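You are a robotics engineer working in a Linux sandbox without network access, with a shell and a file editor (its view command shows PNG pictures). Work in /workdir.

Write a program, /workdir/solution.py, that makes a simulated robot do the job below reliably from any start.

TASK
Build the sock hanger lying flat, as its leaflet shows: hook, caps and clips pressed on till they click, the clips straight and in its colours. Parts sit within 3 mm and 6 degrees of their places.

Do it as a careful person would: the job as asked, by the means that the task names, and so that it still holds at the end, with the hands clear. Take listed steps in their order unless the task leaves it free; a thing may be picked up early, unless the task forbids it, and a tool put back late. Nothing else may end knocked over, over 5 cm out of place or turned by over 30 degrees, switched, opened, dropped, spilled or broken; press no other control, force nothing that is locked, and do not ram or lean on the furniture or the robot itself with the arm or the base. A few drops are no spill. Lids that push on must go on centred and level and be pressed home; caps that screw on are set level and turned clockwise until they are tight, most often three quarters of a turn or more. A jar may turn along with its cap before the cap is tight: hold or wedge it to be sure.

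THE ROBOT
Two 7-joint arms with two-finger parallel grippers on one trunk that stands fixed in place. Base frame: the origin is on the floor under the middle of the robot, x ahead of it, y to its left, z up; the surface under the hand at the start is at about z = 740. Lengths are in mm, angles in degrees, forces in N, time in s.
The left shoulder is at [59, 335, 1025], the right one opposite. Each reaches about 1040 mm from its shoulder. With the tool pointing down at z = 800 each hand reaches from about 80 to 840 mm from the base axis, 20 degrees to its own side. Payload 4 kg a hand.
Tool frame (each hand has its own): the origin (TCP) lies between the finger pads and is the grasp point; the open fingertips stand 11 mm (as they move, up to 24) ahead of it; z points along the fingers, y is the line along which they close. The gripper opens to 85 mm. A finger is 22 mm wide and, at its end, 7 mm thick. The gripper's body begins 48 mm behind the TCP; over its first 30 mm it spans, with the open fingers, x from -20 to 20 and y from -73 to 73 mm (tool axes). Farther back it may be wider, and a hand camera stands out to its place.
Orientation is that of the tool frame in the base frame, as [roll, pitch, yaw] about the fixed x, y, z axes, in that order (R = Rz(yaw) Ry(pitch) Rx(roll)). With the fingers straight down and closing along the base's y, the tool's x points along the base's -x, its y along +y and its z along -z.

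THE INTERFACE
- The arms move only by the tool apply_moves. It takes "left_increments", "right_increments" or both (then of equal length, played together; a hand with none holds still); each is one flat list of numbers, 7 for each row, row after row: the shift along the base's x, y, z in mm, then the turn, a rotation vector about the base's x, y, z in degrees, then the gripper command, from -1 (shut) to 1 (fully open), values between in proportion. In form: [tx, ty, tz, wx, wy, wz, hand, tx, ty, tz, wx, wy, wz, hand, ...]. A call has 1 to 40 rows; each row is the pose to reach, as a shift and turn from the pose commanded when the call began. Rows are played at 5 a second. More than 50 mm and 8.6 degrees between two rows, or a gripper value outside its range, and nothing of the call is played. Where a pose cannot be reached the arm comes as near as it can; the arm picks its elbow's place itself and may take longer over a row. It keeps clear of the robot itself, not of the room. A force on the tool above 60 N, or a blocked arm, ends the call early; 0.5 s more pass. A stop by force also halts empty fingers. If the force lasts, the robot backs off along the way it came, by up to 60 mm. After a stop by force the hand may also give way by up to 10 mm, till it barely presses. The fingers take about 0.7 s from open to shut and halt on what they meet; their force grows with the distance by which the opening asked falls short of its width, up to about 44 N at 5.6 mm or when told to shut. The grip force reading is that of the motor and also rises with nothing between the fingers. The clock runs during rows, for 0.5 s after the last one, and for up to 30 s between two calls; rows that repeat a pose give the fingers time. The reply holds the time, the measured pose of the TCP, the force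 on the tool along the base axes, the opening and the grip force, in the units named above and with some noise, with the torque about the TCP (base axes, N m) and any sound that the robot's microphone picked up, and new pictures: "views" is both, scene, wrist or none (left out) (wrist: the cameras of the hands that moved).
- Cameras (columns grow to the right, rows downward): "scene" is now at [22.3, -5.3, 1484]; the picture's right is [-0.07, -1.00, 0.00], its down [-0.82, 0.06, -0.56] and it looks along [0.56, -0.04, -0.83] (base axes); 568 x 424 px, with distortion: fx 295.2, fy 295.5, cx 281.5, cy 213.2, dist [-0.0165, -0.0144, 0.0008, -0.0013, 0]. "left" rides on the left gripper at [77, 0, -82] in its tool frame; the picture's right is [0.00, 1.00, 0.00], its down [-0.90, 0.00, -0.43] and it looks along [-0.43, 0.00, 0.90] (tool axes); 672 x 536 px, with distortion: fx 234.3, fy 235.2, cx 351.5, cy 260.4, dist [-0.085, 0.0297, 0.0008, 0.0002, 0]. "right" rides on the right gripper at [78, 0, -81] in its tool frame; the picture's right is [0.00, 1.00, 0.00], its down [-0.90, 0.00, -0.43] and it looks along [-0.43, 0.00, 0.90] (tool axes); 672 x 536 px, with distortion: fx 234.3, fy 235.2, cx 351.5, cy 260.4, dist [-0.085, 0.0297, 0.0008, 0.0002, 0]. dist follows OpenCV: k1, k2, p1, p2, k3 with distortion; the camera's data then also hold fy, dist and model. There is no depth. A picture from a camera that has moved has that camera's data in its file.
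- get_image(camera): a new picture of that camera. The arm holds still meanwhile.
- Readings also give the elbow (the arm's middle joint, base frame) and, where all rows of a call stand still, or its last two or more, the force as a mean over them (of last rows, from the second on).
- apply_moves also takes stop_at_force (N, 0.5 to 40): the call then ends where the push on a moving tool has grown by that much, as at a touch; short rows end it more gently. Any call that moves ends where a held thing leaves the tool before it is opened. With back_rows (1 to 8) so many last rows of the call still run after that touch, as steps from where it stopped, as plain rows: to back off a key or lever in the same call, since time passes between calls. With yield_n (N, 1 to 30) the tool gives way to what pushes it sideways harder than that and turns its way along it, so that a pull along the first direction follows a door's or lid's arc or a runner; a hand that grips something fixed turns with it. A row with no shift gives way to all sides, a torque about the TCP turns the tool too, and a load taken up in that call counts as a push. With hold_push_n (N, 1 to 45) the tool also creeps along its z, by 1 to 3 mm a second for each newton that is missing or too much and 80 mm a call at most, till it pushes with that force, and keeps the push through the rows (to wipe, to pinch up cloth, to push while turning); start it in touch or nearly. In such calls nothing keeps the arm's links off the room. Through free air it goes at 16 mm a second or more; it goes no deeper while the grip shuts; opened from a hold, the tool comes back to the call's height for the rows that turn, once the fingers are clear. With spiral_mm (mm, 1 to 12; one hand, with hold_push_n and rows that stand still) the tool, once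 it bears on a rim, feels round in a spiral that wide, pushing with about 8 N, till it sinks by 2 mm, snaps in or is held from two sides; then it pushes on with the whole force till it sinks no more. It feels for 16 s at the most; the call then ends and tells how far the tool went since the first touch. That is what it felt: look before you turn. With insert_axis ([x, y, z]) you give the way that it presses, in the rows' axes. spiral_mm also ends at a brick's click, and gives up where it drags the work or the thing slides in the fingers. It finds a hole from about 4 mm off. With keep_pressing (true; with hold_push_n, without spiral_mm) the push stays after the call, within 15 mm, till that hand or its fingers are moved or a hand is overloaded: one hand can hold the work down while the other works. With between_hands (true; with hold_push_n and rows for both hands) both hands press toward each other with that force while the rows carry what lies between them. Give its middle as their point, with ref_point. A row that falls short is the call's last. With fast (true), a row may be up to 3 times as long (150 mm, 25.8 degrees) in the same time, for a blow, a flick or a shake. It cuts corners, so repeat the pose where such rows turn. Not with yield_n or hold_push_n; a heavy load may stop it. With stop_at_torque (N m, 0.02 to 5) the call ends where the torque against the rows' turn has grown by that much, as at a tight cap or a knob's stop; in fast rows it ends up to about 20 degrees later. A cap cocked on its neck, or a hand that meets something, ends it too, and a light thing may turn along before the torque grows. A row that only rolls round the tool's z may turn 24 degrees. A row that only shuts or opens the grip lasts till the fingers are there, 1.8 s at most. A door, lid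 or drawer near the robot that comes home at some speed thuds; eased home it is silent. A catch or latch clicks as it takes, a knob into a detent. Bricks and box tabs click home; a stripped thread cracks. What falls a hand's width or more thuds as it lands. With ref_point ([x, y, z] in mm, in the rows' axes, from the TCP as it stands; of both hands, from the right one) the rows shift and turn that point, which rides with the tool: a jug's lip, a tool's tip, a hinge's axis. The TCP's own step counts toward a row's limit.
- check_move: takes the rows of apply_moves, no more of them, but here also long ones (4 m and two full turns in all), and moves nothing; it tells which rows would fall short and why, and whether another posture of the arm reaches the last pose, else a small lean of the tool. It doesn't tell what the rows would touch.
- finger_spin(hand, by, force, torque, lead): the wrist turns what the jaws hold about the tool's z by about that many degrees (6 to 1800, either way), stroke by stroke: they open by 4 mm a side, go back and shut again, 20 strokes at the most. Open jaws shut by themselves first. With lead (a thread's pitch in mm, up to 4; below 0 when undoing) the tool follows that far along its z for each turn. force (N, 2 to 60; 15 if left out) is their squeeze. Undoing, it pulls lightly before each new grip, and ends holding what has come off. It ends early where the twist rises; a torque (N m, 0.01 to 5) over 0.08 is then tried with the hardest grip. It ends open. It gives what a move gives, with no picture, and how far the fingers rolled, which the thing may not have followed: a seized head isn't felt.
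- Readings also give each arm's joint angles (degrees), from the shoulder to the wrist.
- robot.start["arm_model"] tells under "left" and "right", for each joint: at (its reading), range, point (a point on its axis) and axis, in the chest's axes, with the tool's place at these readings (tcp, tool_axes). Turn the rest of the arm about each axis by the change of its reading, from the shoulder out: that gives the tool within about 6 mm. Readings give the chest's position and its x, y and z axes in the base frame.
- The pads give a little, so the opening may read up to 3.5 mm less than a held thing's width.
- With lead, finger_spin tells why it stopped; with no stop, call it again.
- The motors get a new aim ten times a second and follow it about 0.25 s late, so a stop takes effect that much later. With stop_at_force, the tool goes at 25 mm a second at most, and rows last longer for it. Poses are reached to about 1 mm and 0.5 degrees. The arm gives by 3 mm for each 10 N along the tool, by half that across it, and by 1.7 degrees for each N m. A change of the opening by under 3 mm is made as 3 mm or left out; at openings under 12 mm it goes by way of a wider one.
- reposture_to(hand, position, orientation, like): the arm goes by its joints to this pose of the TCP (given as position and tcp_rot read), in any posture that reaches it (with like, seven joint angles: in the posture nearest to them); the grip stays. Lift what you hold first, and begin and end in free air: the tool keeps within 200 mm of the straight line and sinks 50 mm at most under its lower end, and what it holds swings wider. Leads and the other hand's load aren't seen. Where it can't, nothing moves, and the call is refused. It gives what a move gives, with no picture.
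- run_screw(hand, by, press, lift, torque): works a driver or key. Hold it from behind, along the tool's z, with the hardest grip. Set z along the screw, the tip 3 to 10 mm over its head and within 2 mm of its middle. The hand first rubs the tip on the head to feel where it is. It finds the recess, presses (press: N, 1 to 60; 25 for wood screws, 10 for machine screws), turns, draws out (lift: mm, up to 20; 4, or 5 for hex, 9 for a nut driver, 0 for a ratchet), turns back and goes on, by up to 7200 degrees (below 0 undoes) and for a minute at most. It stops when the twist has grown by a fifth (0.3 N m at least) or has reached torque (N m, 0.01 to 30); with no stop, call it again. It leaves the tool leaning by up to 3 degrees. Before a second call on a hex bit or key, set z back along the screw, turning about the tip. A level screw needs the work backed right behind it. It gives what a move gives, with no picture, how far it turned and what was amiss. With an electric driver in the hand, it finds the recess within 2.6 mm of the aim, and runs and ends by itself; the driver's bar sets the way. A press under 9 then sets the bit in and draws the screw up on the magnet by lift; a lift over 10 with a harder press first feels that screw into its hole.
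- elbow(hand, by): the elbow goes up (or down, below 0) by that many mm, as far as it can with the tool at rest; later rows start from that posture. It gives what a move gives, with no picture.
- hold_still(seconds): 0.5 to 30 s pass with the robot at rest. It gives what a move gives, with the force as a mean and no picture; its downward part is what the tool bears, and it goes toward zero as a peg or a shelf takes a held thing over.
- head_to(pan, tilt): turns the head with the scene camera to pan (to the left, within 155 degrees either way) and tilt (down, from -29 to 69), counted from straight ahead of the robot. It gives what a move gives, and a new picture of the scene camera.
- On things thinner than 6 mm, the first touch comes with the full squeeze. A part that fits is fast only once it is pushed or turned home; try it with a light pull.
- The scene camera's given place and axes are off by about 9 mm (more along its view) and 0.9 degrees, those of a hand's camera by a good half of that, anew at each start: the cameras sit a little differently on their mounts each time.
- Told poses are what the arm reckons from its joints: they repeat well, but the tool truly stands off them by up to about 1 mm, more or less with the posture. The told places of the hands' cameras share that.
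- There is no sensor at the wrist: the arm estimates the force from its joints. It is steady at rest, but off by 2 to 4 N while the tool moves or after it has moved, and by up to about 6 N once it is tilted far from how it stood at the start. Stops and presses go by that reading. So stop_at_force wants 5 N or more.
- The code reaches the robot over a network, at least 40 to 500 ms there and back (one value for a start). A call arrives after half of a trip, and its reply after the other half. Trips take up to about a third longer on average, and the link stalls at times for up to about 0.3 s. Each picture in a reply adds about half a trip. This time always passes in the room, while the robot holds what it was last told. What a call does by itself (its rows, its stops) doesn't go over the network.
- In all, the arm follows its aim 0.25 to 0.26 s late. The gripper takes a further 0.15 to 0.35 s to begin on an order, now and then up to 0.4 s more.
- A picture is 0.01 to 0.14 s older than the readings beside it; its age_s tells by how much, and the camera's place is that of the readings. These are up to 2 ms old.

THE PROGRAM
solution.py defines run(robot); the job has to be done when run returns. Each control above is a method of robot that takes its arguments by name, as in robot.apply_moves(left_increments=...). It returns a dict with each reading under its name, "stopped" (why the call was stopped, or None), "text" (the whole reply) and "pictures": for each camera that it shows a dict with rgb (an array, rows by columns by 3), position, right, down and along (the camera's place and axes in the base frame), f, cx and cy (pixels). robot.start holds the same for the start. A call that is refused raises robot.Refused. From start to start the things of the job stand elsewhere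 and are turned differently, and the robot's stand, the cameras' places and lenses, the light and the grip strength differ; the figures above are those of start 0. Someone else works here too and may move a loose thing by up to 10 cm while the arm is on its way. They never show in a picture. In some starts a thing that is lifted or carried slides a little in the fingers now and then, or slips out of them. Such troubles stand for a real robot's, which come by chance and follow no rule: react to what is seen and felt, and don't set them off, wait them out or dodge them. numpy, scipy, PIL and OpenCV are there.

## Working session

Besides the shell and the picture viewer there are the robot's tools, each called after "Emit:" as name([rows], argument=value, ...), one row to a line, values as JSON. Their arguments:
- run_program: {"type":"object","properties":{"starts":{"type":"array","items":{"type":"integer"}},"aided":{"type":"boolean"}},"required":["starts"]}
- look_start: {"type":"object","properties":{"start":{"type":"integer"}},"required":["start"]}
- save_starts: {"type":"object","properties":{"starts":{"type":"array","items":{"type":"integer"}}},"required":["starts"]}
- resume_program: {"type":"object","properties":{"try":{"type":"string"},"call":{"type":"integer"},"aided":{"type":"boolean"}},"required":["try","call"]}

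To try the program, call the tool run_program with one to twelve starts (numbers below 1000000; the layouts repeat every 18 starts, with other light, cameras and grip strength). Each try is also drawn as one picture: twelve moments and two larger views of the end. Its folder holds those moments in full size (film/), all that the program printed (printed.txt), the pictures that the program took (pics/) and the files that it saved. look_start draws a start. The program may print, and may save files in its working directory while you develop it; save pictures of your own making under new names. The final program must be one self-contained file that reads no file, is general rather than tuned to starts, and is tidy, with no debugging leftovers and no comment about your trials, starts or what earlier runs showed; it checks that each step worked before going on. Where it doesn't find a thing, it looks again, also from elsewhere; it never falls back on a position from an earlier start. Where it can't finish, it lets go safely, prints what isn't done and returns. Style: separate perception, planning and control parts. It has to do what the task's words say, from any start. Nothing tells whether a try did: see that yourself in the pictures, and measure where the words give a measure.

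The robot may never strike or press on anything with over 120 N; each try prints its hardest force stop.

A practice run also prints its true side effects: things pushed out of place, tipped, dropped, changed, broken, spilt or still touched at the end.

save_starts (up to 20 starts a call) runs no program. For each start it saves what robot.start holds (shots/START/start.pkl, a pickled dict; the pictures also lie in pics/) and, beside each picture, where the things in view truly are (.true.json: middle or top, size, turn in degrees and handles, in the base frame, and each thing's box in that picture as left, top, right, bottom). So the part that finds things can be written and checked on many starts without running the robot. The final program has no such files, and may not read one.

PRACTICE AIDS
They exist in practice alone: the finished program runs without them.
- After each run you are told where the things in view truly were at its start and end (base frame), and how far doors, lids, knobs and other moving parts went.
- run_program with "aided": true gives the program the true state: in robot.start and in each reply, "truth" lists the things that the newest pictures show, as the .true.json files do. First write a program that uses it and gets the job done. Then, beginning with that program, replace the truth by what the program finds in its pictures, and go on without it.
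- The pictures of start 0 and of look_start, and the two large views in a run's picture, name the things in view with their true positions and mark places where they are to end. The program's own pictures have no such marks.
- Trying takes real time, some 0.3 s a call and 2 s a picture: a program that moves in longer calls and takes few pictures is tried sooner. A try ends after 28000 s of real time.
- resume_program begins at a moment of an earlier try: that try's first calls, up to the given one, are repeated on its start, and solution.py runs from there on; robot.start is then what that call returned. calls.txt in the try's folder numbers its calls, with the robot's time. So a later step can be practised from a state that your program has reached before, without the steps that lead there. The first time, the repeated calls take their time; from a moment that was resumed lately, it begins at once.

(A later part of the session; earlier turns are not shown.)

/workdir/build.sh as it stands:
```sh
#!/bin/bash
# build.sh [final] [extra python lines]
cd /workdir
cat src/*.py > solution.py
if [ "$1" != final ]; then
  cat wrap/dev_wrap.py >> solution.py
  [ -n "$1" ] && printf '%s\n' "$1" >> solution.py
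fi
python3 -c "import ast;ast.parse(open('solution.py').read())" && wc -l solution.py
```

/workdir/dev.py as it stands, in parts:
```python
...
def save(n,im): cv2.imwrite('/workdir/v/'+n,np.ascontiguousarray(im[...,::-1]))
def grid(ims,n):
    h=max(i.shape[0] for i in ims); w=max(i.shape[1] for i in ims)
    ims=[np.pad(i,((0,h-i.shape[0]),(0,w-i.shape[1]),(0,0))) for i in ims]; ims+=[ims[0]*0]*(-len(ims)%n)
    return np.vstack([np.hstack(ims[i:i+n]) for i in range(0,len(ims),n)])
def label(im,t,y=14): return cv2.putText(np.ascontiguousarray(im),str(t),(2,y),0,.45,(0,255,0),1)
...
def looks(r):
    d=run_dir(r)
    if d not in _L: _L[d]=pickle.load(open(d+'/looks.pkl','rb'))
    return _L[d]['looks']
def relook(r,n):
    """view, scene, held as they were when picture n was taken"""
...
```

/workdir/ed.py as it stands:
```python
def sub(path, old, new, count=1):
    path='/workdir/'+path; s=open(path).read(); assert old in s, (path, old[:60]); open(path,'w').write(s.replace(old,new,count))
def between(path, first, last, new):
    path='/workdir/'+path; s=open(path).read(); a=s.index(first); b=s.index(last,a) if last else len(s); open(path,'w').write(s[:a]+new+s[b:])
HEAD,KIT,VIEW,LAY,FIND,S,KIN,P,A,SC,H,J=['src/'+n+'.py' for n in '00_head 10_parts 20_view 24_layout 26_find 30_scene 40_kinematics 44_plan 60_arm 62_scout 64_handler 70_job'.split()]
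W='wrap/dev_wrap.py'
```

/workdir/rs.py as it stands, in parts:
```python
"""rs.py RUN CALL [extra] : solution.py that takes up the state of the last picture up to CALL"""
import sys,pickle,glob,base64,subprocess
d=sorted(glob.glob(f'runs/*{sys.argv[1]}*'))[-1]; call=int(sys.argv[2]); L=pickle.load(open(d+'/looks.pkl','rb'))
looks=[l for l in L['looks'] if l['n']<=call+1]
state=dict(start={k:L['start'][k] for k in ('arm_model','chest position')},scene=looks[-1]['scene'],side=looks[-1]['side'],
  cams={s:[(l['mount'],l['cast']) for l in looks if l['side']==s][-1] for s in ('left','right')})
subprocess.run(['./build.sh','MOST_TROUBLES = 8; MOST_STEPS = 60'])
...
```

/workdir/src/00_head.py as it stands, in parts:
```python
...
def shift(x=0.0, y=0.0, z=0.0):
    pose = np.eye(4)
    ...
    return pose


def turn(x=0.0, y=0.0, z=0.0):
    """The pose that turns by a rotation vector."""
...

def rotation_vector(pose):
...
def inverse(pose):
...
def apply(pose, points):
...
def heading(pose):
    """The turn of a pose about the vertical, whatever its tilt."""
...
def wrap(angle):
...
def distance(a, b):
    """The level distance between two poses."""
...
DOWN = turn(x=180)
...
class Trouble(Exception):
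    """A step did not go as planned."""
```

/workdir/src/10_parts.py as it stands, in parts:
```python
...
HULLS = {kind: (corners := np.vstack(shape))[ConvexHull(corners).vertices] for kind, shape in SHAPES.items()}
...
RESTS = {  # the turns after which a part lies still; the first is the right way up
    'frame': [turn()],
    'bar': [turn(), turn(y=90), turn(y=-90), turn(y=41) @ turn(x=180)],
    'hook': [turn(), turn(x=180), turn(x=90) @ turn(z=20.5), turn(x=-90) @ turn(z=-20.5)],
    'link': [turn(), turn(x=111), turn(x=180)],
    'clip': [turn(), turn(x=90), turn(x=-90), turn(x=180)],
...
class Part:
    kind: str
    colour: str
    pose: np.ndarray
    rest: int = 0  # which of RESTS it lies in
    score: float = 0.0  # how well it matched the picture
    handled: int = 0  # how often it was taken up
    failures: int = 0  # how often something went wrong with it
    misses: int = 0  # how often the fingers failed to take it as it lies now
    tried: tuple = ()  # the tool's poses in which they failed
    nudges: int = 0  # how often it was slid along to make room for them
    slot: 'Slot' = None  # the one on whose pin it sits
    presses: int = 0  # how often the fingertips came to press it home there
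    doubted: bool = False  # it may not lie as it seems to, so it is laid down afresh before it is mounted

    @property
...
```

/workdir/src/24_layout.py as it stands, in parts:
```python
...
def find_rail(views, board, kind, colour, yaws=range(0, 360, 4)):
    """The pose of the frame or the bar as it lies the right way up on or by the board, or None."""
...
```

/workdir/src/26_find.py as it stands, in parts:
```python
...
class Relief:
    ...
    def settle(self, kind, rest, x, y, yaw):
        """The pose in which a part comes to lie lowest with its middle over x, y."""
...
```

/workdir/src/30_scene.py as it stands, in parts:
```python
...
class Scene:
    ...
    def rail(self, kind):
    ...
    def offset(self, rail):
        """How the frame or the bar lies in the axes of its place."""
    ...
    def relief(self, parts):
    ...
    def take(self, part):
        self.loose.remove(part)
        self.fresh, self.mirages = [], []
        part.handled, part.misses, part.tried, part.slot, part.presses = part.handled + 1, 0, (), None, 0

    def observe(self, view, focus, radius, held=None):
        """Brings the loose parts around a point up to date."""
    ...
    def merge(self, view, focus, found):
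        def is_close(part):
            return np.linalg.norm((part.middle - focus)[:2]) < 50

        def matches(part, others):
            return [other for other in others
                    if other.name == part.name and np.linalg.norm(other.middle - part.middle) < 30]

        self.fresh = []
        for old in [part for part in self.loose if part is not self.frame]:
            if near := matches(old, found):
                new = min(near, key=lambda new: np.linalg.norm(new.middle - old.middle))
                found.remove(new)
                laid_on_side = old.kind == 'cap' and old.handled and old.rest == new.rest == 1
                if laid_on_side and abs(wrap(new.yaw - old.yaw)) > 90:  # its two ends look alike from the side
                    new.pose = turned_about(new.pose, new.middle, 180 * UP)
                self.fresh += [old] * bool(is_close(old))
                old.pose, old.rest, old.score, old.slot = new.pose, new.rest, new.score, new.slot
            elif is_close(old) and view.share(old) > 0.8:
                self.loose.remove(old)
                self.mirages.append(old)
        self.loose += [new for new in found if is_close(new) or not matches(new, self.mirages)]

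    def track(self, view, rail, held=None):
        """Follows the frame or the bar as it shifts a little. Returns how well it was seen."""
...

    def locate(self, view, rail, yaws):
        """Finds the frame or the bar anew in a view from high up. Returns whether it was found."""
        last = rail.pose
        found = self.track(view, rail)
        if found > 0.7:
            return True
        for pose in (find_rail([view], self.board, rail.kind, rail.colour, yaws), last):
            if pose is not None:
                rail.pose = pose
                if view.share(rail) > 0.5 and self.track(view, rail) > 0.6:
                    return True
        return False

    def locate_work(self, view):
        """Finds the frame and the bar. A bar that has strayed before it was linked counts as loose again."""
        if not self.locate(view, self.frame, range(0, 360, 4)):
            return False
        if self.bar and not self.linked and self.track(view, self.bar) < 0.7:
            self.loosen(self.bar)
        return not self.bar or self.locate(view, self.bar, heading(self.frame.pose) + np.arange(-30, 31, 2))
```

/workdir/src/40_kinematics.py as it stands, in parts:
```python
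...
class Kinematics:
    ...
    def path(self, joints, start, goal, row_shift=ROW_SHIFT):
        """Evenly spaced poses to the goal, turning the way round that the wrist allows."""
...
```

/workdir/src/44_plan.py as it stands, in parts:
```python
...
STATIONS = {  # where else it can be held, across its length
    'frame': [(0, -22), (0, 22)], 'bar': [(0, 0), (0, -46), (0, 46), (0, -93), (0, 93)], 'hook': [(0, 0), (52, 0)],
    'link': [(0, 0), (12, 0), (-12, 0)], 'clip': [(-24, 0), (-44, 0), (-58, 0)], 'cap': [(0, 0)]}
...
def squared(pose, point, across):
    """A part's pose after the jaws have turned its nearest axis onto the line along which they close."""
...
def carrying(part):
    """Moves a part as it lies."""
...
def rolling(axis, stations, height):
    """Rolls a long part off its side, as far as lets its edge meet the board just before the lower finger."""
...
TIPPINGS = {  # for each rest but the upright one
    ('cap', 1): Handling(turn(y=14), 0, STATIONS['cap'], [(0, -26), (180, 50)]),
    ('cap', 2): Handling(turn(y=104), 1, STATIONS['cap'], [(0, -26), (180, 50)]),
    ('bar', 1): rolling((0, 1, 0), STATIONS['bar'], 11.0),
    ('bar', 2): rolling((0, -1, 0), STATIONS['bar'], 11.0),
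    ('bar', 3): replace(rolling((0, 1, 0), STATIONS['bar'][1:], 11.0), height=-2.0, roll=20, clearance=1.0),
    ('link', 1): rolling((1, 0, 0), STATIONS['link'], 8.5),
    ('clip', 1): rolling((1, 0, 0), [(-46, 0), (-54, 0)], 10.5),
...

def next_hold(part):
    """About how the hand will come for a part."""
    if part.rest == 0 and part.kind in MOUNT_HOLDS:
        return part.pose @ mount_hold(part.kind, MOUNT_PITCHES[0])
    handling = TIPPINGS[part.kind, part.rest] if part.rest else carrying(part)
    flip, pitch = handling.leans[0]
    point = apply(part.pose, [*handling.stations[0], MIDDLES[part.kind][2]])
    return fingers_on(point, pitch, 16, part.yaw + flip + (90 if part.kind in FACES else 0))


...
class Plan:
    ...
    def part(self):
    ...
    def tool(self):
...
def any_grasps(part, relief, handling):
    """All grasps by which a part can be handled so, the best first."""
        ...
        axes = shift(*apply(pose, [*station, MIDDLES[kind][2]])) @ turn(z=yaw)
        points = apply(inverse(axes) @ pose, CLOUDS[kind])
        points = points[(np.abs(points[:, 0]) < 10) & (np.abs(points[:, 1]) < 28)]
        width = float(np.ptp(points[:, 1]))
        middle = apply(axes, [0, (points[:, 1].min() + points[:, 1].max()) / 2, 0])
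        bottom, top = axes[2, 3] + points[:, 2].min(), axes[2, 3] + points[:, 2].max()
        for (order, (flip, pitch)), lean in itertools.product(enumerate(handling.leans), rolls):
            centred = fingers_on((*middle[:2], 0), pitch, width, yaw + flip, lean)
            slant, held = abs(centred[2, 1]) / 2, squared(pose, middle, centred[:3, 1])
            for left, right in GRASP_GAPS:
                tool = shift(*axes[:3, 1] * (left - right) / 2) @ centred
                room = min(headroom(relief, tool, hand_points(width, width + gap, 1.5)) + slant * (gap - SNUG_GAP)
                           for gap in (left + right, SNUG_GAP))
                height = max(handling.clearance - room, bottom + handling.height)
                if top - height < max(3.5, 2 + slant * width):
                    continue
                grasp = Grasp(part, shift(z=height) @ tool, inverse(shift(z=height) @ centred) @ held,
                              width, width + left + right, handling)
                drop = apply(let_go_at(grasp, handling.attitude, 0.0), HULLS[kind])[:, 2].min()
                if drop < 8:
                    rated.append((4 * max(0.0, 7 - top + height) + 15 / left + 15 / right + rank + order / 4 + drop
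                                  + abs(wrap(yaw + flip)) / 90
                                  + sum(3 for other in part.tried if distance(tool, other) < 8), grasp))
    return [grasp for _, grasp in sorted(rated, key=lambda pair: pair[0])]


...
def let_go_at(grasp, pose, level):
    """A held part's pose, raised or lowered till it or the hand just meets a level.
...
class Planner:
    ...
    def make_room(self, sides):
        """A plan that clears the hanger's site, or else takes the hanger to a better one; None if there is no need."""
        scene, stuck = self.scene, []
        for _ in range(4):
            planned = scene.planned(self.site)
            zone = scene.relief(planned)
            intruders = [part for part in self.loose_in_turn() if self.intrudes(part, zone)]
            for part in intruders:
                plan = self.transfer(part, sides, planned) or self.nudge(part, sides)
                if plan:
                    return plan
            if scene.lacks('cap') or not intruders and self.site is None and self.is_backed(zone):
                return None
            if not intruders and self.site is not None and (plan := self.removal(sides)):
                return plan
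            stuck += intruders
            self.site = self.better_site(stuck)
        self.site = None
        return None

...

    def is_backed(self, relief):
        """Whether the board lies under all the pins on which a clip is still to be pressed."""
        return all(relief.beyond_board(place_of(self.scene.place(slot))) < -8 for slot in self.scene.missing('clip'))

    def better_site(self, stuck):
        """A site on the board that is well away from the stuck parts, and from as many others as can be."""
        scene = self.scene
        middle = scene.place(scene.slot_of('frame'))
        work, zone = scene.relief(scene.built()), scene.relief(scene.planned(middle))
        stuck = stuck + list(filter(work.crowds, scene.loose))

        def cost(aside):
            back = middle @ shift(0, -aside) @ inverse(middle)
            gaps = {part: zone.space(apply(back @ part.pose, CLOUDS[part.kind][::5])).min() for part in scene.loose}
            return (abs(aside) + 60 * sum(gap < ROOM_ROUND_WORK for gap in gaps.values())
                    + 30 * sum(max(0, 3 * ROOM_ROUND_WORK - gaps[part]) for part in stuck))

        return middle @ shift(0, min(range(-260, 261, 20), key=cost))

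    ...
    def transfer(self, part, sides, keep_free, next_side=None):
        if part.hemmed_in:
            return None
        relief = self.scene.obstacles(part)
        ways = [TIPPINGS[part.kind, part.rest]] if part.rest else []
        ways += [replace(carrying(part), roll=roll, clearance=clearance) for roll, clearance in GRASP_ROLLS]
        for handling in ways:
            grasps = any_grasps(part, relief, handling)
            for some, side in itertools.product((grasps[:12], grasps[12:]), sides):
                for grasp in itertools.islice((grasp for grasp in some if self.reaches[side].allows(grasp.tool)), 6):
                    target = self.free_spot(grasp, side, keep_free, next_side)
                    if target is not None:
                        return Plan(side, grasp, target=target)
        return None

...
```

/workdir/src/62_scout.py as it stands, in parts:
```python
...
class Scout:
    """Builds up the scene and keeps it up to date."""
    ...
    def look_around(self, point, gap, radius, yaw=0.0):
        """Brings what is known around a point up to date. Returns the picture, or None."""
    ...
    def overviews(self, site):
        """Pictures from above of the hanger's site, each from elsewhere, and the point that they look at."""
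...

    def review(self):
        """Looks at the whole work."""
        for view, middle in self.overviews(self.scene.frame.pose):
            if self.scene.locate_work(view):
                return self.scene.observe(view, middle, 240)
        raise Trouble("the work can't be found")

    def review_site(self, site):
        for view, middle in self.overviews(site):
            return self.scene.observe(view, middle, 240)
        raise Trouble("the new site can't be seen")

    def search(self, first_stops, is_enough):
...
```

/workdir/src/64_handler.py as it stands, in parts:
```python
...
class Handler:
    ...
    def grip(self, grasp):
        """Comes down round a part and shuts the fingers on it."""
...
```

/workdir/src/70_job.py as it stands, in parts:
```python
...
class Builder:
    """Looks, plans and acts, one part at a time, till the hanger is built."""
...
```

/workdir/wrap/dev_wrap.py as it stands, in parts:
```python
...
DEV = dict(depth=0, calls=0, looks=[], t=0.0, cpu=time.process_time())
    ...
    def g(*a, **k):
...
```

View /workdir/v/a.png

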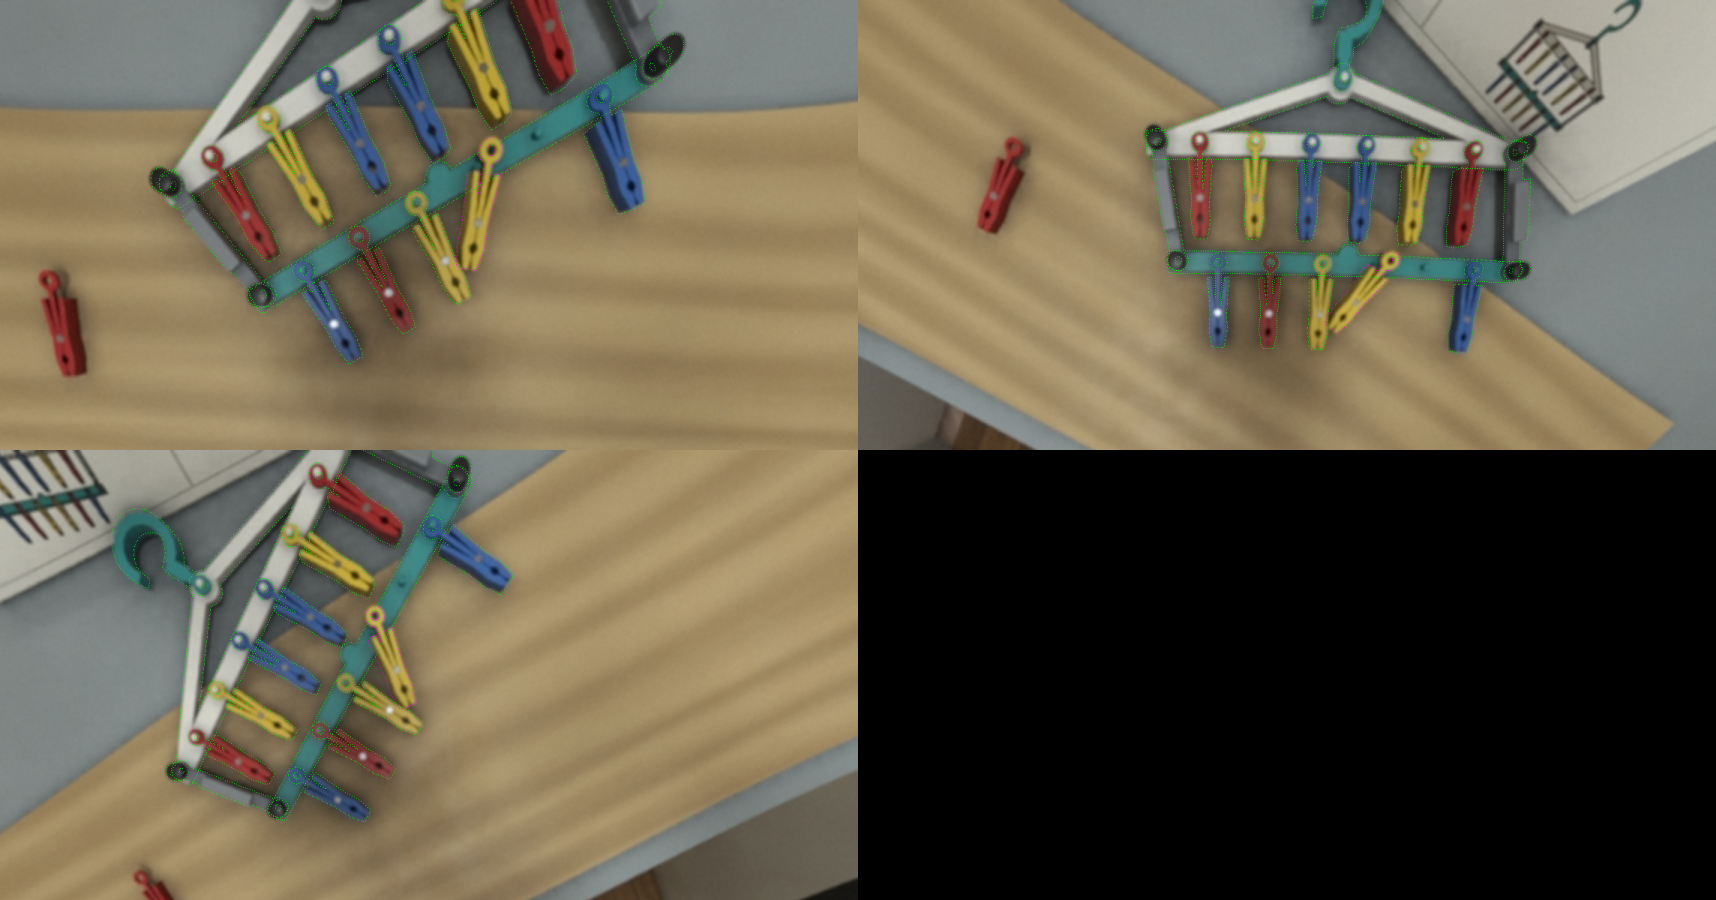

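```bash
cd /workdir && grep -n "handled" src/*.py tx/*.py wrap/*.py; cat > /tmp/e2.py <<'EOF'
import sys; sys.path.insert(0,'/workdir')
from ed import *
between(S,'    def locate(self, view, rail, yaws):','    def locate_work','''    def locate(self, view, rail, yaws):
        """Finds the frame or the bar anew in a view from high up. Returns whether it was found."""
        last = rail.pose
        if self.track(view, rail) > 0.7:
            return True
        for pose in (find_rail([view], self.board, rail.kind, rail.colour, yaws), last):
            if pose is not None:
                rail.pose = pose
                if view.share(rail) > 0.5 and self.track(view, rail) > 0.6:
                    return True
        return False

''')
between(SC,'    def review(self):','    def review_site','''    def review(self):
        """Looks at the whole work. If it has left its site, it is sought all over the board."""
        scene = self.scene
        for site in [scene.frame.pose] + [scene.board @ shift(x, y) for y in (0, 250, -250) for x in (140, 0)]:
            for view, middle in self.overviews(site):
                if scene.locate_work(view):
                    if distance(scene.frame.pose, site) > 80:
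                        raise Trouble('the work has moved far')
                    return scene.observe(view, middle, 240)
        raise Trouble("the work can't be found")

''')
sub(P,"self.site is None and self.is_backed(zone):","self.site is None and self.is_well_sited(zone):")
between(P,'    def is_backed(self, relief):','    def better_site','''    def is_well_sited(self, relief):
        """Whether the hanger faces the robot, with the board under its frame and its bar."""
        scene = self.scene
        return abs(heading(scene.offset(scene.frame))) < 25 and all(map(relief.bears, scene.rails))

''')
sub(KIT,"    handled: int = 0  # how often it was taken up\n","    taken_from: tuple = ()  # the rests from which it was taken up\n")
sub(S,"        part.handled, part.misses, part.tried, part.slot, part.presses = part.handled + 1, 0, (), None, 0\n",
"        part.taken_from += (part.rest,)\n        part.misses, part.tried, part.slot, part.presses = 0, (), None, 0\n")
sub(S,"old.kind == 'cap' and old.handled and","old.kind == 'cap' and old.taken_from and")
sub(P,"    ('link', 1): rolling((1, 0, 0), STATIONS['link'], 8.5),","    ('link', 1): replace(rolling((1, 0, 0), STATIONS['link'], 8.5), roll=21),")
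sub(P,'''def next_hold(part):''','''def tipping(part):
    """Takes a part on to its next rest. One that has fallen back is let go nearer to that."""
    handling = TIPPINGS[part.kind, part.rest]
    landed, share = RESTS[part.kind][handling.rest], (1.0, 0.8, 0.9)[part.taken_from.count(part.rest) % 3]
    return replace(handling, attitude=turn(*share * rotation_vector(handling.attitude @ inverse(landed))) @ landed)


def next_hold(part):''')
sub(P,"        ways = [TIPPINGS[part.kind, part.rest]] if part.rest else []","        ways = [tipping(part)] if part.rest else []")
sub(P,"    handling = TIPPINGS[part.kind, part.rest] if part.rest else carrying(part)","    handling = tipping(part) if part.rest else carrying(part)")
sub(P,'''            slant, held = abs(centred[2, 1]) / 2, squared(pose, middle, centred[:3, 1])
''','''            slant, held = abs(centred[2, 1]) / 2, squared(pose, middle, centred[:3, 1])
            twist = np.linalg.norm(rotation_vector(held @ inverse(pose)))
''')
sub(P,'''                                  + abs(wrap(yaw + flip)) / 90
''','''                                  + abs(wrap(yaw + flip)) / 90 + twist / 4
''')
EOF
python3 /tmp/e2.py; cat > t_tip.py <<'EOF'
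from dev import *
sc=relook('081_start185',looks('081_start185')[-1]['n'])[1]; sc.loose=[]
rel=sc.relief([])
for (kind,rest) in TIPPINGS:
    for n in range(3):
        p=Part(kind,'x',rel.settle(kind,rest,600,-200,0),rest,taken_from=(rest,)*n)
        h=tipping(p); g=any_grasps(p,rel,h)
        print(kind,rest,n,len(g),rotation_vector(h.attitude),[(rotation_vector(x.tool@DOWN)[0].round(),apply(let_go_at(x,h.attitude,0.0),HULLS[kind])[:,2].min().round(1)) for x in g[:2]], [round(np.linalg.norm(rotation_vector(x.tool@x.grip@inverse(p.pose)))) for x in g[:40:4]] if kind=='link' and rest==1 else '')
EOF
python3 t_tip.py | sed 's/np.float64//g'
```

```text
src/10_parts.py:120:    handled: int = 0  # how often it was taken up
src/30_scene.py:91:        """The relief among which a part is handled; what sits on the frame goes along with that."""
src/30_scene.py:110:        part.handled, part.misses, part.tried, part.slot, part.presses = part.handled + 1, 0, (), None, 0
src/30_scene.py:165:                laid_on_side = old.kind == 'cap' and old.handled and old.rest == new.rest == 1
src/44_plan.py:281:    """All grasps by which a part can be handled so, the best first."""
cap 1 0 12 [ 0. 14.  0.] [((76.0), (4.1)), ((-0.0), (6.9))] 
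cap 1 1 12 [ 0.  11.2  0. ] [((76.0), (5.1)), ((-0.0), (7.6))] 
cap 1 2 12 [ 0.  12.6  0. ] [((76.0), (4.6)), ((-0.0), (7.2))] 
cap 2 0 144 [  0. 104.   0.] [((-0.0), (2.7)), ((-13.0), (2.7))] 
cap 2 1 144 [  0.  101.2   0. ] [((-0.0), (3.6)), ((-13.0), (3.6))] 
cap 2 2 144 [  0.  102.6   0. ] [((-0.0), (3.1)), ((-13.0), (3.1))] 
bar 1 0 180 [ 0.   35.47  0.  ] [((-0.0), (0.0)), ((-0.0), (0.0))] 
bar 1 1 180 [ 0.   28.38  0.  ] [((-0.0), (0.3)), ((-0.0), (0.3))] 
bar 1 2 180 [ 0.   31.92  0.  ] [((-0.0), (0.5)), ((-0.0), (0.5))] 
bar 2 0 180 [  0.   -35.47   0.  ] [((-0.0), (0.0)), ((-0.0), (0.0))] 
bar 2 1 180 [  0.   -28.38   0.  ] [((-0.0), (4.6)), ((-0.0), (4.6))] 
bar 2 2 180 [  0.   -31.92   0.  ] [((-0.0), (0.5)), ((-0.0), (0.5))] 
bar 3 0 144 [ 0.   35.47  0.  ] [((-16.0), (1.8)), ((16.0), (1.8))] 
bar 3 1 144 [ 0.   28.38  0.  ] [((-16.0), (3.6)), ((16.0), (3.6))] 
bar 3 2 144 [ 0.   31.92  0.  ] [((-16.0), (2.7)), ((16.0), (2.7))] 
link 1 0 216 [42.47  0.    0.  ] [((21.0), (0.5)), ((21.0), (0.5))] [0, 0, 0, 0, 0, 0, 0, 0, 0, 0]
link 1 1 216 [33.98  0.    0.  ] [((21.0), (2.5)), ((21.0), (2.5))] [0, 0, 0, 0, 0, 0, 0, 0, 0, 0]
link 1 2 216 [38.23  0.    0.  ] [((21.0), (1.5)), ((21.0), (1.5))] [0, 0, 0, 0, 0, 0, 0, 0, 0, 0]
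clip 1 0 72 [36.69  0.    0.  ] [((-0.0), (0.0)), ((-0.0), (0.0))] 
clip 1 1 72 [29.35  0.    0.  ] [((-0.0), (0.7)), ((-0.0), (0.6))] 
clip 1 2 72 [33.02  0.    0.  ] [((-0.0), (0.0)), ((-0.0), (0.0))] 
clip 2 0 72 [-36.69   0.     0.  ] [((-0.0), (0.0)), ((-0.0), (0.0))] 
clip 2 1 72 [-29.35   0.     0.  ] [((-0.0), (0.7)), ((-0.0), (0.6))] 
clip 2 2 72 [-33.02   0.     0.  ] [((-0.0), (0.0)), ((-0.0), (0.0))] 
clip 3 0 18 [ 0. 65.  0.] [((-0.0), (0.0)), ((-0.0), (0.0))] 
clip 3 1 6 [ 0. 52.  0.] [((-0.0), (6.3)), ((-0.0), (6.3))] 
clip 3 2 12 [ 0.  58.5  0. ] [((-0.0), (0.0)), ((-0.0), (0.0))] 
link 2 0 36 [ 0. 65.  0.] [((-0.0), (0.0)), ((-0.0), (0.0))] 
link 2 1 12 [ 0. 52.  0.] [((-0.0), (0.0)), ((-0.0), (0.0))] 
link 2 2 24 [ 0.  58.5  0. ] [((-0.0), (0.0)), ((-0.0), (0.0))] 
hook 1 0 12 [  0. -65.   0.] [((87.0), (0.0)), ((98.0), (0.0))] 
hook 1 1 0 [  0. -52.   0.] [] 
hook 1 2 6 [  0.  -58.5   0. ] [((98.0), (0.0)), ((98.0), (0.0))] 
hook 2 0 144 [44.51 -8.05 19.43] [((-0.0), (0.0)), ((-0.0), (0.0))] 
hook 2 1 144 [35.61 -6.44 15.54] [((-0.0), (0.0)), ((-0.0), (0.0))] 
hook 2 2 144 [40.06 -7.24 17.49] [((-0.0), (0.0)), ((-0.0), (0.0))] 
hook 3 0 144 [-44.51  -8.05 -19.43] [((-0.0), (0.0)), ((-0.0), (0.0))] 
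hook 3 1 144 [-35.61  -6.44 -15.54] [((-0.0), (0.0)), ((-0.0), (0.0))] 
hook 3 2 144 [-40.06  -7.24 -17.49] [((-0.0), (0.0)), ((-0.0), (0.0))] 
```

```bash
cd /workdir && cat > tx/s185.py <<'EOF'
S = STATE['scene']; S['slots'] = [(c, i < 4) for i, (c, _) in enumerate(S['slots'])]
S['frame'] = S['board'] @ shift(30); S['bar'] = S['frame'] @ shift(-96); STATE['side'] = 'right'
S['loose'] = [q for q in S['loose'] if q[0] in ('cap',)]
_ex = Scout.explore
def explore(self):
    _ex(self); self.review(); self.look_around(np.array([590, -430, 749.]), 230, 170); self.scene.fresh = []
Scout.explore = explore
MOST_STEPS = 9
EOF
cat > tx/s182.py <<'EOF'
S = STATE['scene']; S['slots'] = [(c, i not in (18, 19)) for i, (c, _) in enumerate(S['slots'])]
S['frame'] = S['board'] @ shift(30); S['bar'] = S['frame'] @ shift(-96); STATE['side'] = 'right'
S['loose'] = []
_step = Builder.step
def step(self):
    if not DEV.get('begun'):
        DEV['begun'] = True; raise Trouble('resumed')
    return _step(self)
Builder.step = step
EOF
python3 rs.py 081_start185 999 tx/s185.py
```

```text
2963 solution.py
```

Emit:
resume_program(try="079_start185", call=198)

```text
start 185: the program ran to its end; ended at 566 s after 81 calls; force stops 0; side effects: none; picture: runs/082_start185/film.png
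truly, at the start (base frame, mm): white hanger frame middle [715.0, -65.0, 760.0], turned -90.0 degrees; teal hanger bar middle [529.0, -65.0, 760.0], turned -90.0 degrees; grey hanger link middle [728.0, 356.0, 755.0], turned 84.0 degrees; grey hanger link middle [854.0, -494.0, 748.0], turned 1.0 degrees; teal hanger hook middle [765.0, -315.0, 756.0], turned -90.0 degrees; black press cap middle [817.0, 60.0, 755.0], turned -173.0 degrees; black press cap middle [857.0, 241.0, 746.0], turned 101.0 degrees; black press cap middle [858.0, -234.0, 746.0], turned 110.0 degrees; black press cap middle [730.0, -390.0, 755.0], turned -90.0 degrees; red hanger clip middle [618.0, 107.0, 756.0], turned -180.0 degrees; yellow hanger clip middle [642.0, -464.0, 756.0], turned -74.0 degrees; blue hanger clip middle [559.0, 304.0, 756.0], turned -9.0 degrees; blue hanger clip middle [663.0, -318.0, 756.0], turned -98.0 degrees; yellow hanger clip middle [531.0, -510.0, 756.0], turned -178.0 degrees; red hanger clip middle [694.0, 285.0, 756.0], turned -60.0 degrees; blue hanger clip middle [514.0, -323.0, 756.0], turned -48.0 degrees
truly, at the end (base frame, mm): white hanger frame middle [717.0, -64.0, 760.0], turned -90.0 degrees; teal hanger bar middle [598.0, -64.0, 760.0], turned -90.0 degrees; grey hanger link middle [641.0, 86.0, 765.0], turned 90.0 degrees; grey hanger link middle [643.0, -214.0, 765.0], turned 90.0 degrees; teal hanger hook middle [774.0, -63.0, 756.0], turned -90.0 degrees; black press cap middle [817.0, 60.0, 755.0], turned -172.0 degrees; black press cap middle [857.0, 241.0, 746.0], turned 101.0 degrees; black press cap middle [692.0, -214.0, 770.0], turned 110.0 degrees; black press cap middle [730.0, -390.0, 755.0], turned -90.0 degrees; red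 hanger clip middle [566.0, 134.0, 756.0], turned 173.0 degrees; yellow hanger clip middle [642.0, -464.0, 756.0], turned -74.0 degrees; blue hanger clip middle [559.0, 304.0, 756.0], turned -9.0 degrees; blue hanger clip middle [663.0, -318.0, 756.0], turned -98.0 degrees; yellow hanger clip middle [531.0, -510.0, 756.0], turned -178.0 degrees; red hanger clip middle [694.0, 285.0, 756.0], turned -60.0 degrees; blue hanger clip middle [514.0, -323.0, 756.0], turned -48.0 degrees
Stopped: the job makes no headway
Not done: the frame's left cap, the bar's left cap, the bar's right cap, the frame's clip 1, the frame's clip 2, the frame's clip 3, the frame's clip 4, the frame's clip 5, the frame's clip 6, the bar's clip 1, the bar's clip 2, the bar's clip 3, the bar's clip 4, the bar's clip 5, the bar's clip 6
```

```bash
cd /workdir && grep -v "^ *#\|   new\|track" runs/082_start185/log.txt | cut -c1-170 | head -30; sed -n '/> pick/,/> next_plan/p' runs/082_start185/log.txt | head -22 | cut -c1-190; python3 rs.py 081_start182 999 tx/s182.py
```

```text
> review
  observe view3 [650.85 -64.69 749.89] 240 (1.9s)
observe view5 [ 590. -430.  749.] 170 (2.4s)
> next_plan
< next_plan Plan(right G(grey link r2 [588.9 -368.2 762.9 h0.0 t180.0] s0.82 tool[587.5 -368.4 777.4 y8.0 p8.0 r-0.0] w12.0 o38.0) -> [577.3 -376.8 762.9 h0.0 t180.0]) (0
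> look_at grey link r2 [588.9 -368.2 762.9 h0.0 t180.0] s0.82 7.98
  observe view7 [ 588.95 -368.19  757.89] 110 (1.9s)
     fresh grey link r2 [590.2 -370.6 762.9 h0.0 t180.0] s0.72 moved [ 1.25 -2.37  0.  ]
> next_plan
< next_plan Plan(right G(grey link r2 [590.2 -370.6 762.9 h0.0 t180.0] s0.72 tool[588.7 -370.7 777.4 y4.6 p8.0 r-0.0] w12.0 o38.0) -> [577.3 -364.8 762.9 h0.0 t180.0]) (0
> pick G(grey link r2 [590.2 -370.6 762.9 h0.0 t180.0] s0.72 tool[588.7 -370.7 777.4 y4.6 p8.0 r-0.0] w12.0 o38.0)
  THERE True grey link r2 [590.2 -370.6 762.9 h0.0 t180.0] s0.72 view9
> lay_down [577.3 -364.8 762.9 y-89.9 p0.0 r-0.0]
  held grey link r2 [577.5 -363.0 807.3 h95.9 t174.4] s0.83 moved [-1.67 -0.21 -2.18] [0.17 5.36 0.27]
  observe view14 [ 577.32 -364.81  757.89] 100 (1.2s)
> next_plan
< next_plan Plan(right G(grey link r2 [577.1 -364.6 762.9 h0.0 t180.0] s0.72 tool[577.0 -335.2 773.1 y-89.9 p66.0 r-0.0] w12.0 o38.0) -> [576.2 -345.8 794.8 h60.1 t52.0])
> look_at grey link r2 [577.1 -364.6 762.9 h0.0 t180.0] s0.72 -89.89
  observe view20 [ 577.08 -364.62  757.89] 110 (1.8s)
     fresh grey link r2 [577.3 -365.0 762.9 h-88.2 t180.0] s0.88 moved [ 0.26 -0.37 -0.  ]
> next_plan
< next_plan Plan(right G(grey link r2 [577.3 -365.0 762.9 h-88.2 t180.0] s0.88 tool[576.7 -335.6 773.1 y-88.8 p66.0 r-0.0] w12.0 o38.0) -> [576.2 -345.8 794.8 h60.1 t52.0
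> pick G(grey link r2 [577.3 -365.0 762.9 h-88.2 t180.0] s0.88 tool[576.7 -335.6 773.1 y-88.8 p66.0 r-0.0] w12.0 o38.0)
  THERE True grey link r2 [577.3 -365.0 762.9 h-88.2 t180.0] s0.88 view24
> lay_down [576.2 -345.8 794.8 h60.1 t52.0]
  held grey link r2 [578.4 -345.1 838.1 h59.5 t49.0] s0.29 moved [-0.41 -1.27  2.07] [-0.25 -2.82 -0.64]
  observe view32 [ 565.32 -364.83  754.89] 100 (1.3s)
> next_plan
< next_plan Plan(right G(grey link r0 [565.6 -364.6 749.9 h60.0 t0.0] s0.88 tool[564.5 -366.6 778.2 y60.0 p12.0 r-0.0] w12.0 o28.0) -> <the right link>) (0.1s)
> look_at grey link r0 [565.6 -364.6 749.9 h60.0 t0.0] s0.88 60.03
> pick G(grey link r2 [590.2 -370.6 762.9 h0.0 t180.0] s0.72 tool[588.7 -370.7 777.4 y4.6 p8.0 r-0.0] w12.0 o38.0)
  #7 420s r 5 [589.0 -370.1 801.3 y4.6 p7.9 r0.1] F [-4.  1.  1.] w38.0 J [-6 41 -1] E -365   
  #8 picture 009_right
  THERE True grey link r2 [590.2 -370.6 762.9 h0.0 t180.0] s0.72 view9
  #9 423s r 7 [589.1 -371.0 777.5 y4.6 p7.9 r0.1] F [-1.  2.  1.] w38.0 J [-6 44 -1] E -367 {'stop_at_force': 8}  
  #10 425s r 1 [589.1 -371.1 777.7 y4.6 p8.0 r0.1] F [-1.  1.  1.] w12.0 J [-6 44 -1] E -367   
  #11 427s r 6 [589.4 -371.7 819.7 y4.6 p7.9 r0.1] F [-1.  2.  2.] w12.0 J [-6 40 -1] E -365   
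> lay_down [577.3 -364.8 762.9 y-89.9 p0.0 r-0.0]
  #12 431s r 13 [577.3 -363.5 819.9 y-89.6 p8.2 r0.2] F [-0.  0.  2.] w12.0 J [21 45 33] E -230   
  #13 picture 014_right
  held grey link r2 [577.5 -363.0 807.3 h95.9 t174.4] s0.83 moved [-1.67 -0.21 -2.18] [0.17 5.36 0.27]
  observe view14 [ 577.32 -364.81  757.89] 100 (1.2s)
  #14 433s r 2 [576.7 -366.5 796.7 y-89.7 p2.7 r0.1] F [-1.  1.  0.] w12.0 J [14 46 28] E -261   
  #15 436s r 7 [576.9 -366.3 775.7 y-89.6 p2.7 r0.0] F [-2.  0. -0.] w12.0 J [14 48 27] E -261 {'stop_at_force': 8}  
  #16 437s r 1 [577.0 -366.3 775.9 y-89.6 p2.7 r0.0] F [-2.  0. -0.] w20.7 J [14 48 27] E -261   
  #17 439s r 6 [577.1 -366.0 816.4 y-89.6 p2.7 r0.1] F [-0. -0.  2.] w20.7 J [15 45 29] E -260   
> next_plan
> pick G(grey link r2 [577.3 -365.0 762.9 h-88.2 t180.0] s0.88 tool[576.7 -335.6 773.1 y-88.8 p66.0 r-0.0] w12.0 o38.0)
  #20 445s r 2 [577.4 -353.7 880.1 y-89.9 p11.8 r-0.3] F [-0.  0.  1.] w38.0 J [26 42 37] E -213   
  #21 448s r reposture_to [577.1 -353.5 880.5 y-90.2 p11.7 r-0.5] F [-2.  1.  0.] w38.0 J [ 5 38  2] E -312   
  #22 451s r 11 [577.4 -335.8 796.9 y-88.2 p66.2 r-0.0] F [-4.  2.  1.] w38.0 J [40 71 23] E -76   
  #23 picture 024_right
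2963 solution.py
```

Emit:
resume_program(try="079_start182", call=679)

```text
start 182: the program ran to its end; ended at 1395 s after 232 calls; force stops 0; side effects: none; picture: runs/083_start182/film.png
truly, at the start (base frame, mm): white hanger frame middle [615.0, 35.0, 760.0], turned -90.0 degrees; teal hanger bar middle [429.0, 35.0, 760.0], turned -90.0 degrees; grey hanger link middle [711.0, 188.0, 755.0], turned -14.0 degrees; grey hanger link middle [815.0, -351.0, 746.0], turned -5.0 degrees; teal hanger hook middle [629.0, -239.0, 756.0], turned 13.0 degrees; black press cap middle [641.0, 290.0, 755.0], turned 59.0 degrees; black press cap middle [607.0, 302.0, 755.0], turned -156.0 degrees; black press cap middle [672.0, -116.0, 755.0], turned -80.0 degrees; black press cap middle [758.0, -257.0, 746.0], turned -96.0 degrees; red hanger clip middle [439.0, 369.0, 756.0], turned 169.0 degrees; yellow hanger clip middle [396.0, -184.0, 756.0], turned 110.0 degrees; blue hanger clip middle [436.0, 258.0, 756.0], turned -98.0 degrees; blue hanger clip middle [504.0, -11.0, 756.0], turned 67.0 degrees; yellow hanger clip middle [564.0, -408.0, 755.0], turned 1.0 degrees; red hanger clip middle [567.0, 484.0, 754.0], turned -129.0 degrees; blue hanger clip middle [520.0, -298.0, 756.0], turned 176.0 degrees
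truly, at the end (base frame, mm): white hanger frame middle [619.0, 35.0, 760.0], turned -90.0 degrees; teal hanger bar middle [502.0, 34.0, 761.0], turned -90.0 degrees; grey hanger link middle [546.0, 185.0, 766.0], turned -90.0 degrees; grey hanger link middle [545.0, -115.0, 766.0], turned -90.0 degrees; teal hanger hook middle [677.0, 34.0, 756.0], turned -90.0 degrees; black press cap middle [593.0, -115.0, 770.0], turned -80.0 degrees; black press cap middle [497.0, -116.0, 770.0], turned -100.0 degrees; red hanger clip middle [449.0, -40.0, 756.0], turned -89.0 degrees; yellow hanger clip middle [560.0, 104.0, 756.0], turned -90.0 degrees; blue hanger clip middle [464.0, 149.0, 756.0], turned -90.0 degrees; blue hanger clip middle [559.0, 12.0, 756.0], turned -91.0 degrees; yellow hanger clip middle [463.0, 12.0, 756.0], turned -90.0 degrees; red hanger clip middle [463.0, 103.0, 756.0], turned -90.0 degrees; blue hanger clip middle [559.0, 58.0, 756.0], turned -91.0 degrees; red hanger clip middle [559.0, -80.0, 756.0], turned -90.0 degrees; yellow hanger clip middle [559.0, -34.0, 756.0], turned -91.0 degrees
Trouble: resumed
Trouble: the work has moved far
Trouble: the part for the bar's clip 5 is held badly
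Trouble: the part for the bar's clip 5 is held badly
Trouble: the part for the bar's clip 5 is held badly
Trouble: the part for the bar's clip 5 is held badly
Trouble: the part for the bar's clip 5 is held badly
Trouble: the part for the bar's clip 5 is held badly
Trouble: the part for the bar's clip 5 is held badly
Stopped: too much went wrong
Not done: the bar's clip 5
```

```bash
cd /workdir && grep -v "^ *#\|   new\|track\|observe\|> next_plan" runs/083_start182/log.txt | cut -c1-175 | sed -n 1,75p
```

```text
!! TROUBLE resumed
> recover 1
  > review
    !! TROUBLE the work has moved far
> recover 2
  > review
    seat the bar's clip 4 [-2.0 -9.0 0.0 h-36.3 t0.0]
  seat the bar's clip 4 [-2.2 -8.0 0.0 h-36.6 t0.0]
< next_plan Plan(right G(yellow clip r0 [696.8 -33.3 759.7 h-5.3 t16.6] s0.80 tool[670.7 -32.4 785.7 y-5.3 p8.0 r-0.0] w21.0 o47.0) -> [601.9 -96.7 749.1 h-0.0 t0.0]) (0.3s)
> look_at yellow clip r0 [696.8 -33.3 759.7 h-5.3 t16.6] s0.80 -5.32
  seat the bar's clip 4 [-3.7 -4.2 0.0 h-35.6 t0.0]
     fresh yellow clip r0 [695.5 -32.1 759.9 h-4.8 t16.6] s0.68 moved [-1.3   1.17  0.13]
< next_plan Plan(right G(yellow clip r0 [695.5 -32.1 759.9 h-4.8 t16.6] s0.68 tool[669.4 -31.5 785.5 y-4.8 p8.0 r-0.0] w21.0 o47.0) -> [601.9 -96.7 749.1 h-0.0 t0.0]) (0.3s)
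> pick G(yellow clip r0 [695.5 -32.1 759.9 h-4.8 t16.6] s0.68 tool[669.4 -31.5 785.5 y-4.8 p8.0 r-0.0] w21.0 o47.0)
  THERE True yellow clip r0 [695.5 -32.1 759.9 h-4.8 t16.6] s0.68 view17
  > ease_off_work G(yellow clip r0 [695.5 -32.1 759.9 h-4.8 t16.6] s0.68 tool[669.4 -31.5 785.5 y-4.8 p8.0 r-0.0] w21.0 o47.0)
> lay_down [601.9 -96.7 749.1 h-0.0 t0.0]
  held yellow clip r0 [601.6 -97.2 790.6 h-0.6 t0.5] s0.67 moved [-0.01 -0.64 -0.43] [ 0.21 -0.63 -0.77]
< next_plan Plan(right G(yellow clip r0 [601.6 -96.6 749.1 h-0.1 t0.0] s0.68 tool[576.2 -96.6 776.5 y-0.1 p8.0 r-0.0] w18.0 o44.0) -> [601.8 -168.7 749.1 h-0.0 t0.0]) (0.3s)
> look_at yellow clip r0 [601.6 -96.6 749.1 h-0.1 t0.0] s0.68 -0.09
     fresh yellow clip r0 [603.1 -96.6 749.1 h-0.7 t0.0] s0.67 moved [1.49 0.04 0.  ]
< next_plan Plan(right G(yellow clip r0 [603.1 -96.6 749.1 h-0.7 t0.0] s0.67 tool[577.7 -96.3 776.5 y-0.7 p8.0 r-0.0] w18.0 o44.0) -> [601.8 -168.7 749.1 h-0.0 t0.0]) (0.2s)
> pick G(yellow clip r0 [603.1 -96.6 749.1 h-0.7 t0.0] s0.67 tool[577.7 -96.3 776.5 y-0.7 p8.0 r-0.0] w18.0 o44.0)
  THERE True yellow clip r0 [603.1 -96.6 749.1 h-0.7 t0.0] s0.67 view32
> lay_down [601.8 -168.7 749.1 h-0.0 t0.0]
  held yellow clip r0 [601.3 -168.7 790.5 h0.5 t0.3] s0.67 moved [-0.3   0.27 -0.65] [-0.01  0.07  0.71]
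< next_plan Plan(right G(yellow clip r0 [601.5 -168.9 749.1 h-0.0 t0.0] s0.67 tool[575.1 -168.8 777.5 y-0.0 p12.0 r-0.0] w18.6 o34.6) -> <the bar's clip 4>) (0.6s)
> straighten <the right link>
  seat the right link [1.2 -7.7 0.0 h8.8 t0.0]
> review
< next_plan Removal(right G(teal bar r0 [668.6 5.4 749.1 h29.5 t0.0] s0.00 tool[671.9 8.8 776.1 y-60.5 p8.0 r-0.0] w27.0 o53.0) by [-89.0 360.3 0.0 h-29.6 t0.0]) (0.2s)
> review
> move_work Removal(right G(teal bar r0 [668.7 5.3 749.1 h29.5 t0.0] s0.00 tool[671.9 8.8 776.1 y-60.5 p8.0 r-0.0] w27.0 o53.0) by [-89.1 360.2 0.0 h-29.6 t0.0])
  THERE True teal bar r0 [668.7 5.3 749.1 h29.5 t0.0] s0.00 view60
> review
< next_plan Plan(right G(yellow clip r0 [602.0 -169.5 749.1 h-0.3 t0.0] s0.88 tool[575.6 -169.3 777.5 y-0.3 p12.0 r-0.0] w18.6 o34.6) -> <the bar's clip 4>) (0.0s)
> look_at yellow clip r0 [602.0 -169.5 749.1 h-0.3 t0.0] s0.88 -0.31
     fresh yellow clip r0 [601.6 -168.7 749.1 h-0.3 t0.0] s0.68 moved [-0.41  0.74  0.  ]
< next_plan Plan(right G(yellow clip r0 [601.6 -168.7 749.1 h-0.3 t0.0] s0.68 tool[575.2 -168.6 777.5 y-0.3 p12.0 r-0.0] w18.6 o34.6) -> <the bar's clip 4>) (0.0s)
> pick G(yellow clip r0 [601.6 -168.7 749.1 h-0.3 t0.0] s0.68 tool[575.2 -168.6 777.5 y-0.3 p12.0 r-0.0] w18.6 o34.6)
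  THERE True yellow clip r0 [601.6 -168.7 749.1 h-0.3 t0.0] s0.68 view72
> mount <the bar's clip 4>
  held yellow clip r0 [480.2 11.3 770.5 h0.4 t0.2] s0.66 moved [-0.24  0.47 -0.21] [-0.01 -0.19  0.6 ]
  > thread [470.8 10.5 788.7 y-0.8 p11.8 r0.3] [470.8 10.5 777.7 y-0.8 p11.8 r0.3] 3
  < thread True (0.0s)
  > press [484.02  10.94 763.85]
  > fill <the bar's clip 4> yellow clip r0 [496.5 10.7 749.1 h-0.1 t0.0] s0.68 on<the bar's clip 4>
  seat the bar's clip 4 [-0.8 0.3 0.0 h-0.3 t0.0]
> search () <function Builder.search.<locals>.<lambda> at 0x7fb566fec900>
  < next_plan Plan(left G(red clip r0 [617.1 283.5 749.1 h-0.5 t0.0] s0.87 tool[590.7 283.7 777.5 y-0.5 p12.0 r-0.0] w18.6 o34.6) -> <the bar's clip 5>) (0.1s)
< search True (0.8s)
< next_plan Plan(left G(red clip r0 [617.1 283.5 749.1 h-0.5 t0.0] s0.87 tool[590.7 283.7 777.5 y-0.5 p12.0 r-0.0] w18.6 o34.6) -> <the bar's clip 5>) (0.0s)
> look_at red clip r0 [617.1 283.5 749.1 h-0.5 t0.0] s0.87 -0.54
     fresh red clip r0 [615.2 283.4 749.1 h-0.2 t0.0] s0.81 moved [-1.9  -0.05  0.  ]
< next_plan Plan(left G(red clip r0 [615.2 283.4 749.1 h-0.2 t0.0] s0.81 tool[588.8 283.5 777.5 y-0.2 p12.0 r-0.0] w18.6 o34.6) -> <the bar's clip 5>) (0.1s)
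> pick G(red clip r0 [615.2 283.4 749.1 h-0.2 t0.0] s0.81 tool[588.8 283.5 777.5 y-0.2 p12.0 r-0.0] w18.6 o34.6)
  THERE True red clip r0 [615.2 283.4 749.1 h-0.2 t0.0] s0.81 view101
> mount <the bar's clip 5>
  held red clip r0 [480.0 -42.6 770.6 h-8.2 t3.6] s0.43 moved [-1.07 -3.93 -0.75] [ 1.7   3.08 -8.05]
  !! TROUBLE the part for the bar's clip 5 is held badly
> recover 1
  > lay_down [613.9 287.3 749.1 h-0.0 t0.0]
    held red clip r0 [612.8 283.6 792.0 h-7.9 t2.8] s0.40 moved [-0.51 -4.23  0.78] [ 1.79  2.32 -7.63]
  > review
< next_plan Plan(left G(red clip r0 [613.9 287.6 749.1 h-0.2 t0.0] s0.81 tool[587.5 287.6 777.5 y-0.2 p12.0 r-0.0] w18.6 o34.6) -> <the bar's clip 5>) (0.0s)
> look_at red clip r0 [613.9 287.6 749.1 h-0.2 t0.0] s0.81 -0.16
     fresh red clip r0 [613.9 283.4 749.1 h1.7 t0.0] s0.82 moved [-0.01 -4.12  0.  ]
< next_plan Plan(left G(red clip r0 [613.9 283.4 749.1 h1.7 t0.0] s0.82 tool[587.5 282.7 777.5 y1.7 p12.0 r-0.0] w18.6 o34.6) -> <the bar's clip 5>) (0.0s)
> pick G(red clip r0 [613.9 283.4 749.1 h1.7 t0.0] s0.82 tool[587.5 282.7 777.5 y1.7 p12.0 r-0.0] w18.6 o34.6)
  THERE True red clip r0 [613.9 283.4 749.1 h1.7 t0.0] s0.82 view122
> mount <the bar's clip 5>
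  held red clip r0 [485.4 -33.7 770.5 h8.5 t4.3] s0.38 moved [ 2.25  4.53 -0.5 ] [-1.35  4.13  8.36]
  !! TROUBLE the part for the bar's clip 5 is held badly
> recover 1
  > lay_down [613.9 287.3 749.1 h-0.0 t0.0]
```

```bash
cd /workdir && ls runs/082_start185/pics | grep png | head -12 | tr '\n' ' '; echo; ls runs/083_start182/pics | grep png | sort -n | tr '\n' ' '
```

```text
237_right.png 239_right.png 241_right.png 243_right.png 246_right.png 251_right.png 257_right.png 262_right.png 271_right.png 278_right.png 280_right.png 286_right.png 
738_right.png 740_right.png 745_right.png 747_right.png 749_right.png 751_right.png 755_right.png 758_right.png 765_right.png 767_right.png 772_right.png 779_right.png 788_right.png 790_right.png 792_right.png 795_right.png 804_right.png 806_right.png 808_right.png 813_right.png 823_right.png 827_left.png 829_left.png 831_left.png 833_left.png 835_left.png 837_left.png 843_left.png 847_left.png 853_left.png 855_left.png 857_left.png 859_left.png 864_left.png 868_left.png 874_left.png 876_left.png 878_left.png 884_left.png 889_left.png 895_left.png 897_left.png 899_left.png 905_left.png 909_left.png 915_left.png 917_left.png 919_left.png 925_left.png 929_left.png 935_left.png 938_left.png 940_left.png 946_left.png 950_left.png 956_left.png 958_left.png 960_left.png 966_left.png 
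```

```bash
cd /workdir && cat > t_tmp.py <<'EOF'
from dev import *
ims=[]
for run,ns in (('083_start182',[99,101]),('082_start185',[7,9])):
  L=[l['n'] for l in looks(run)]
  i=L.index(ns[1])
  for n in L[i-1:i+3]:
    v,sc,held=relook(run,n)
    ims.append(label(cv2.resize(np.uint8(255*(v.rgb[185:405,242:462]/255.)**.75),None,fx=2,fy=2,interpolation=cv2.INTER_CUBIC),f'{n} w{v.width}'))
save('a.png',grid(ims,4))
EOF
python3 t_tmp.py
```

```text
(no output)
```

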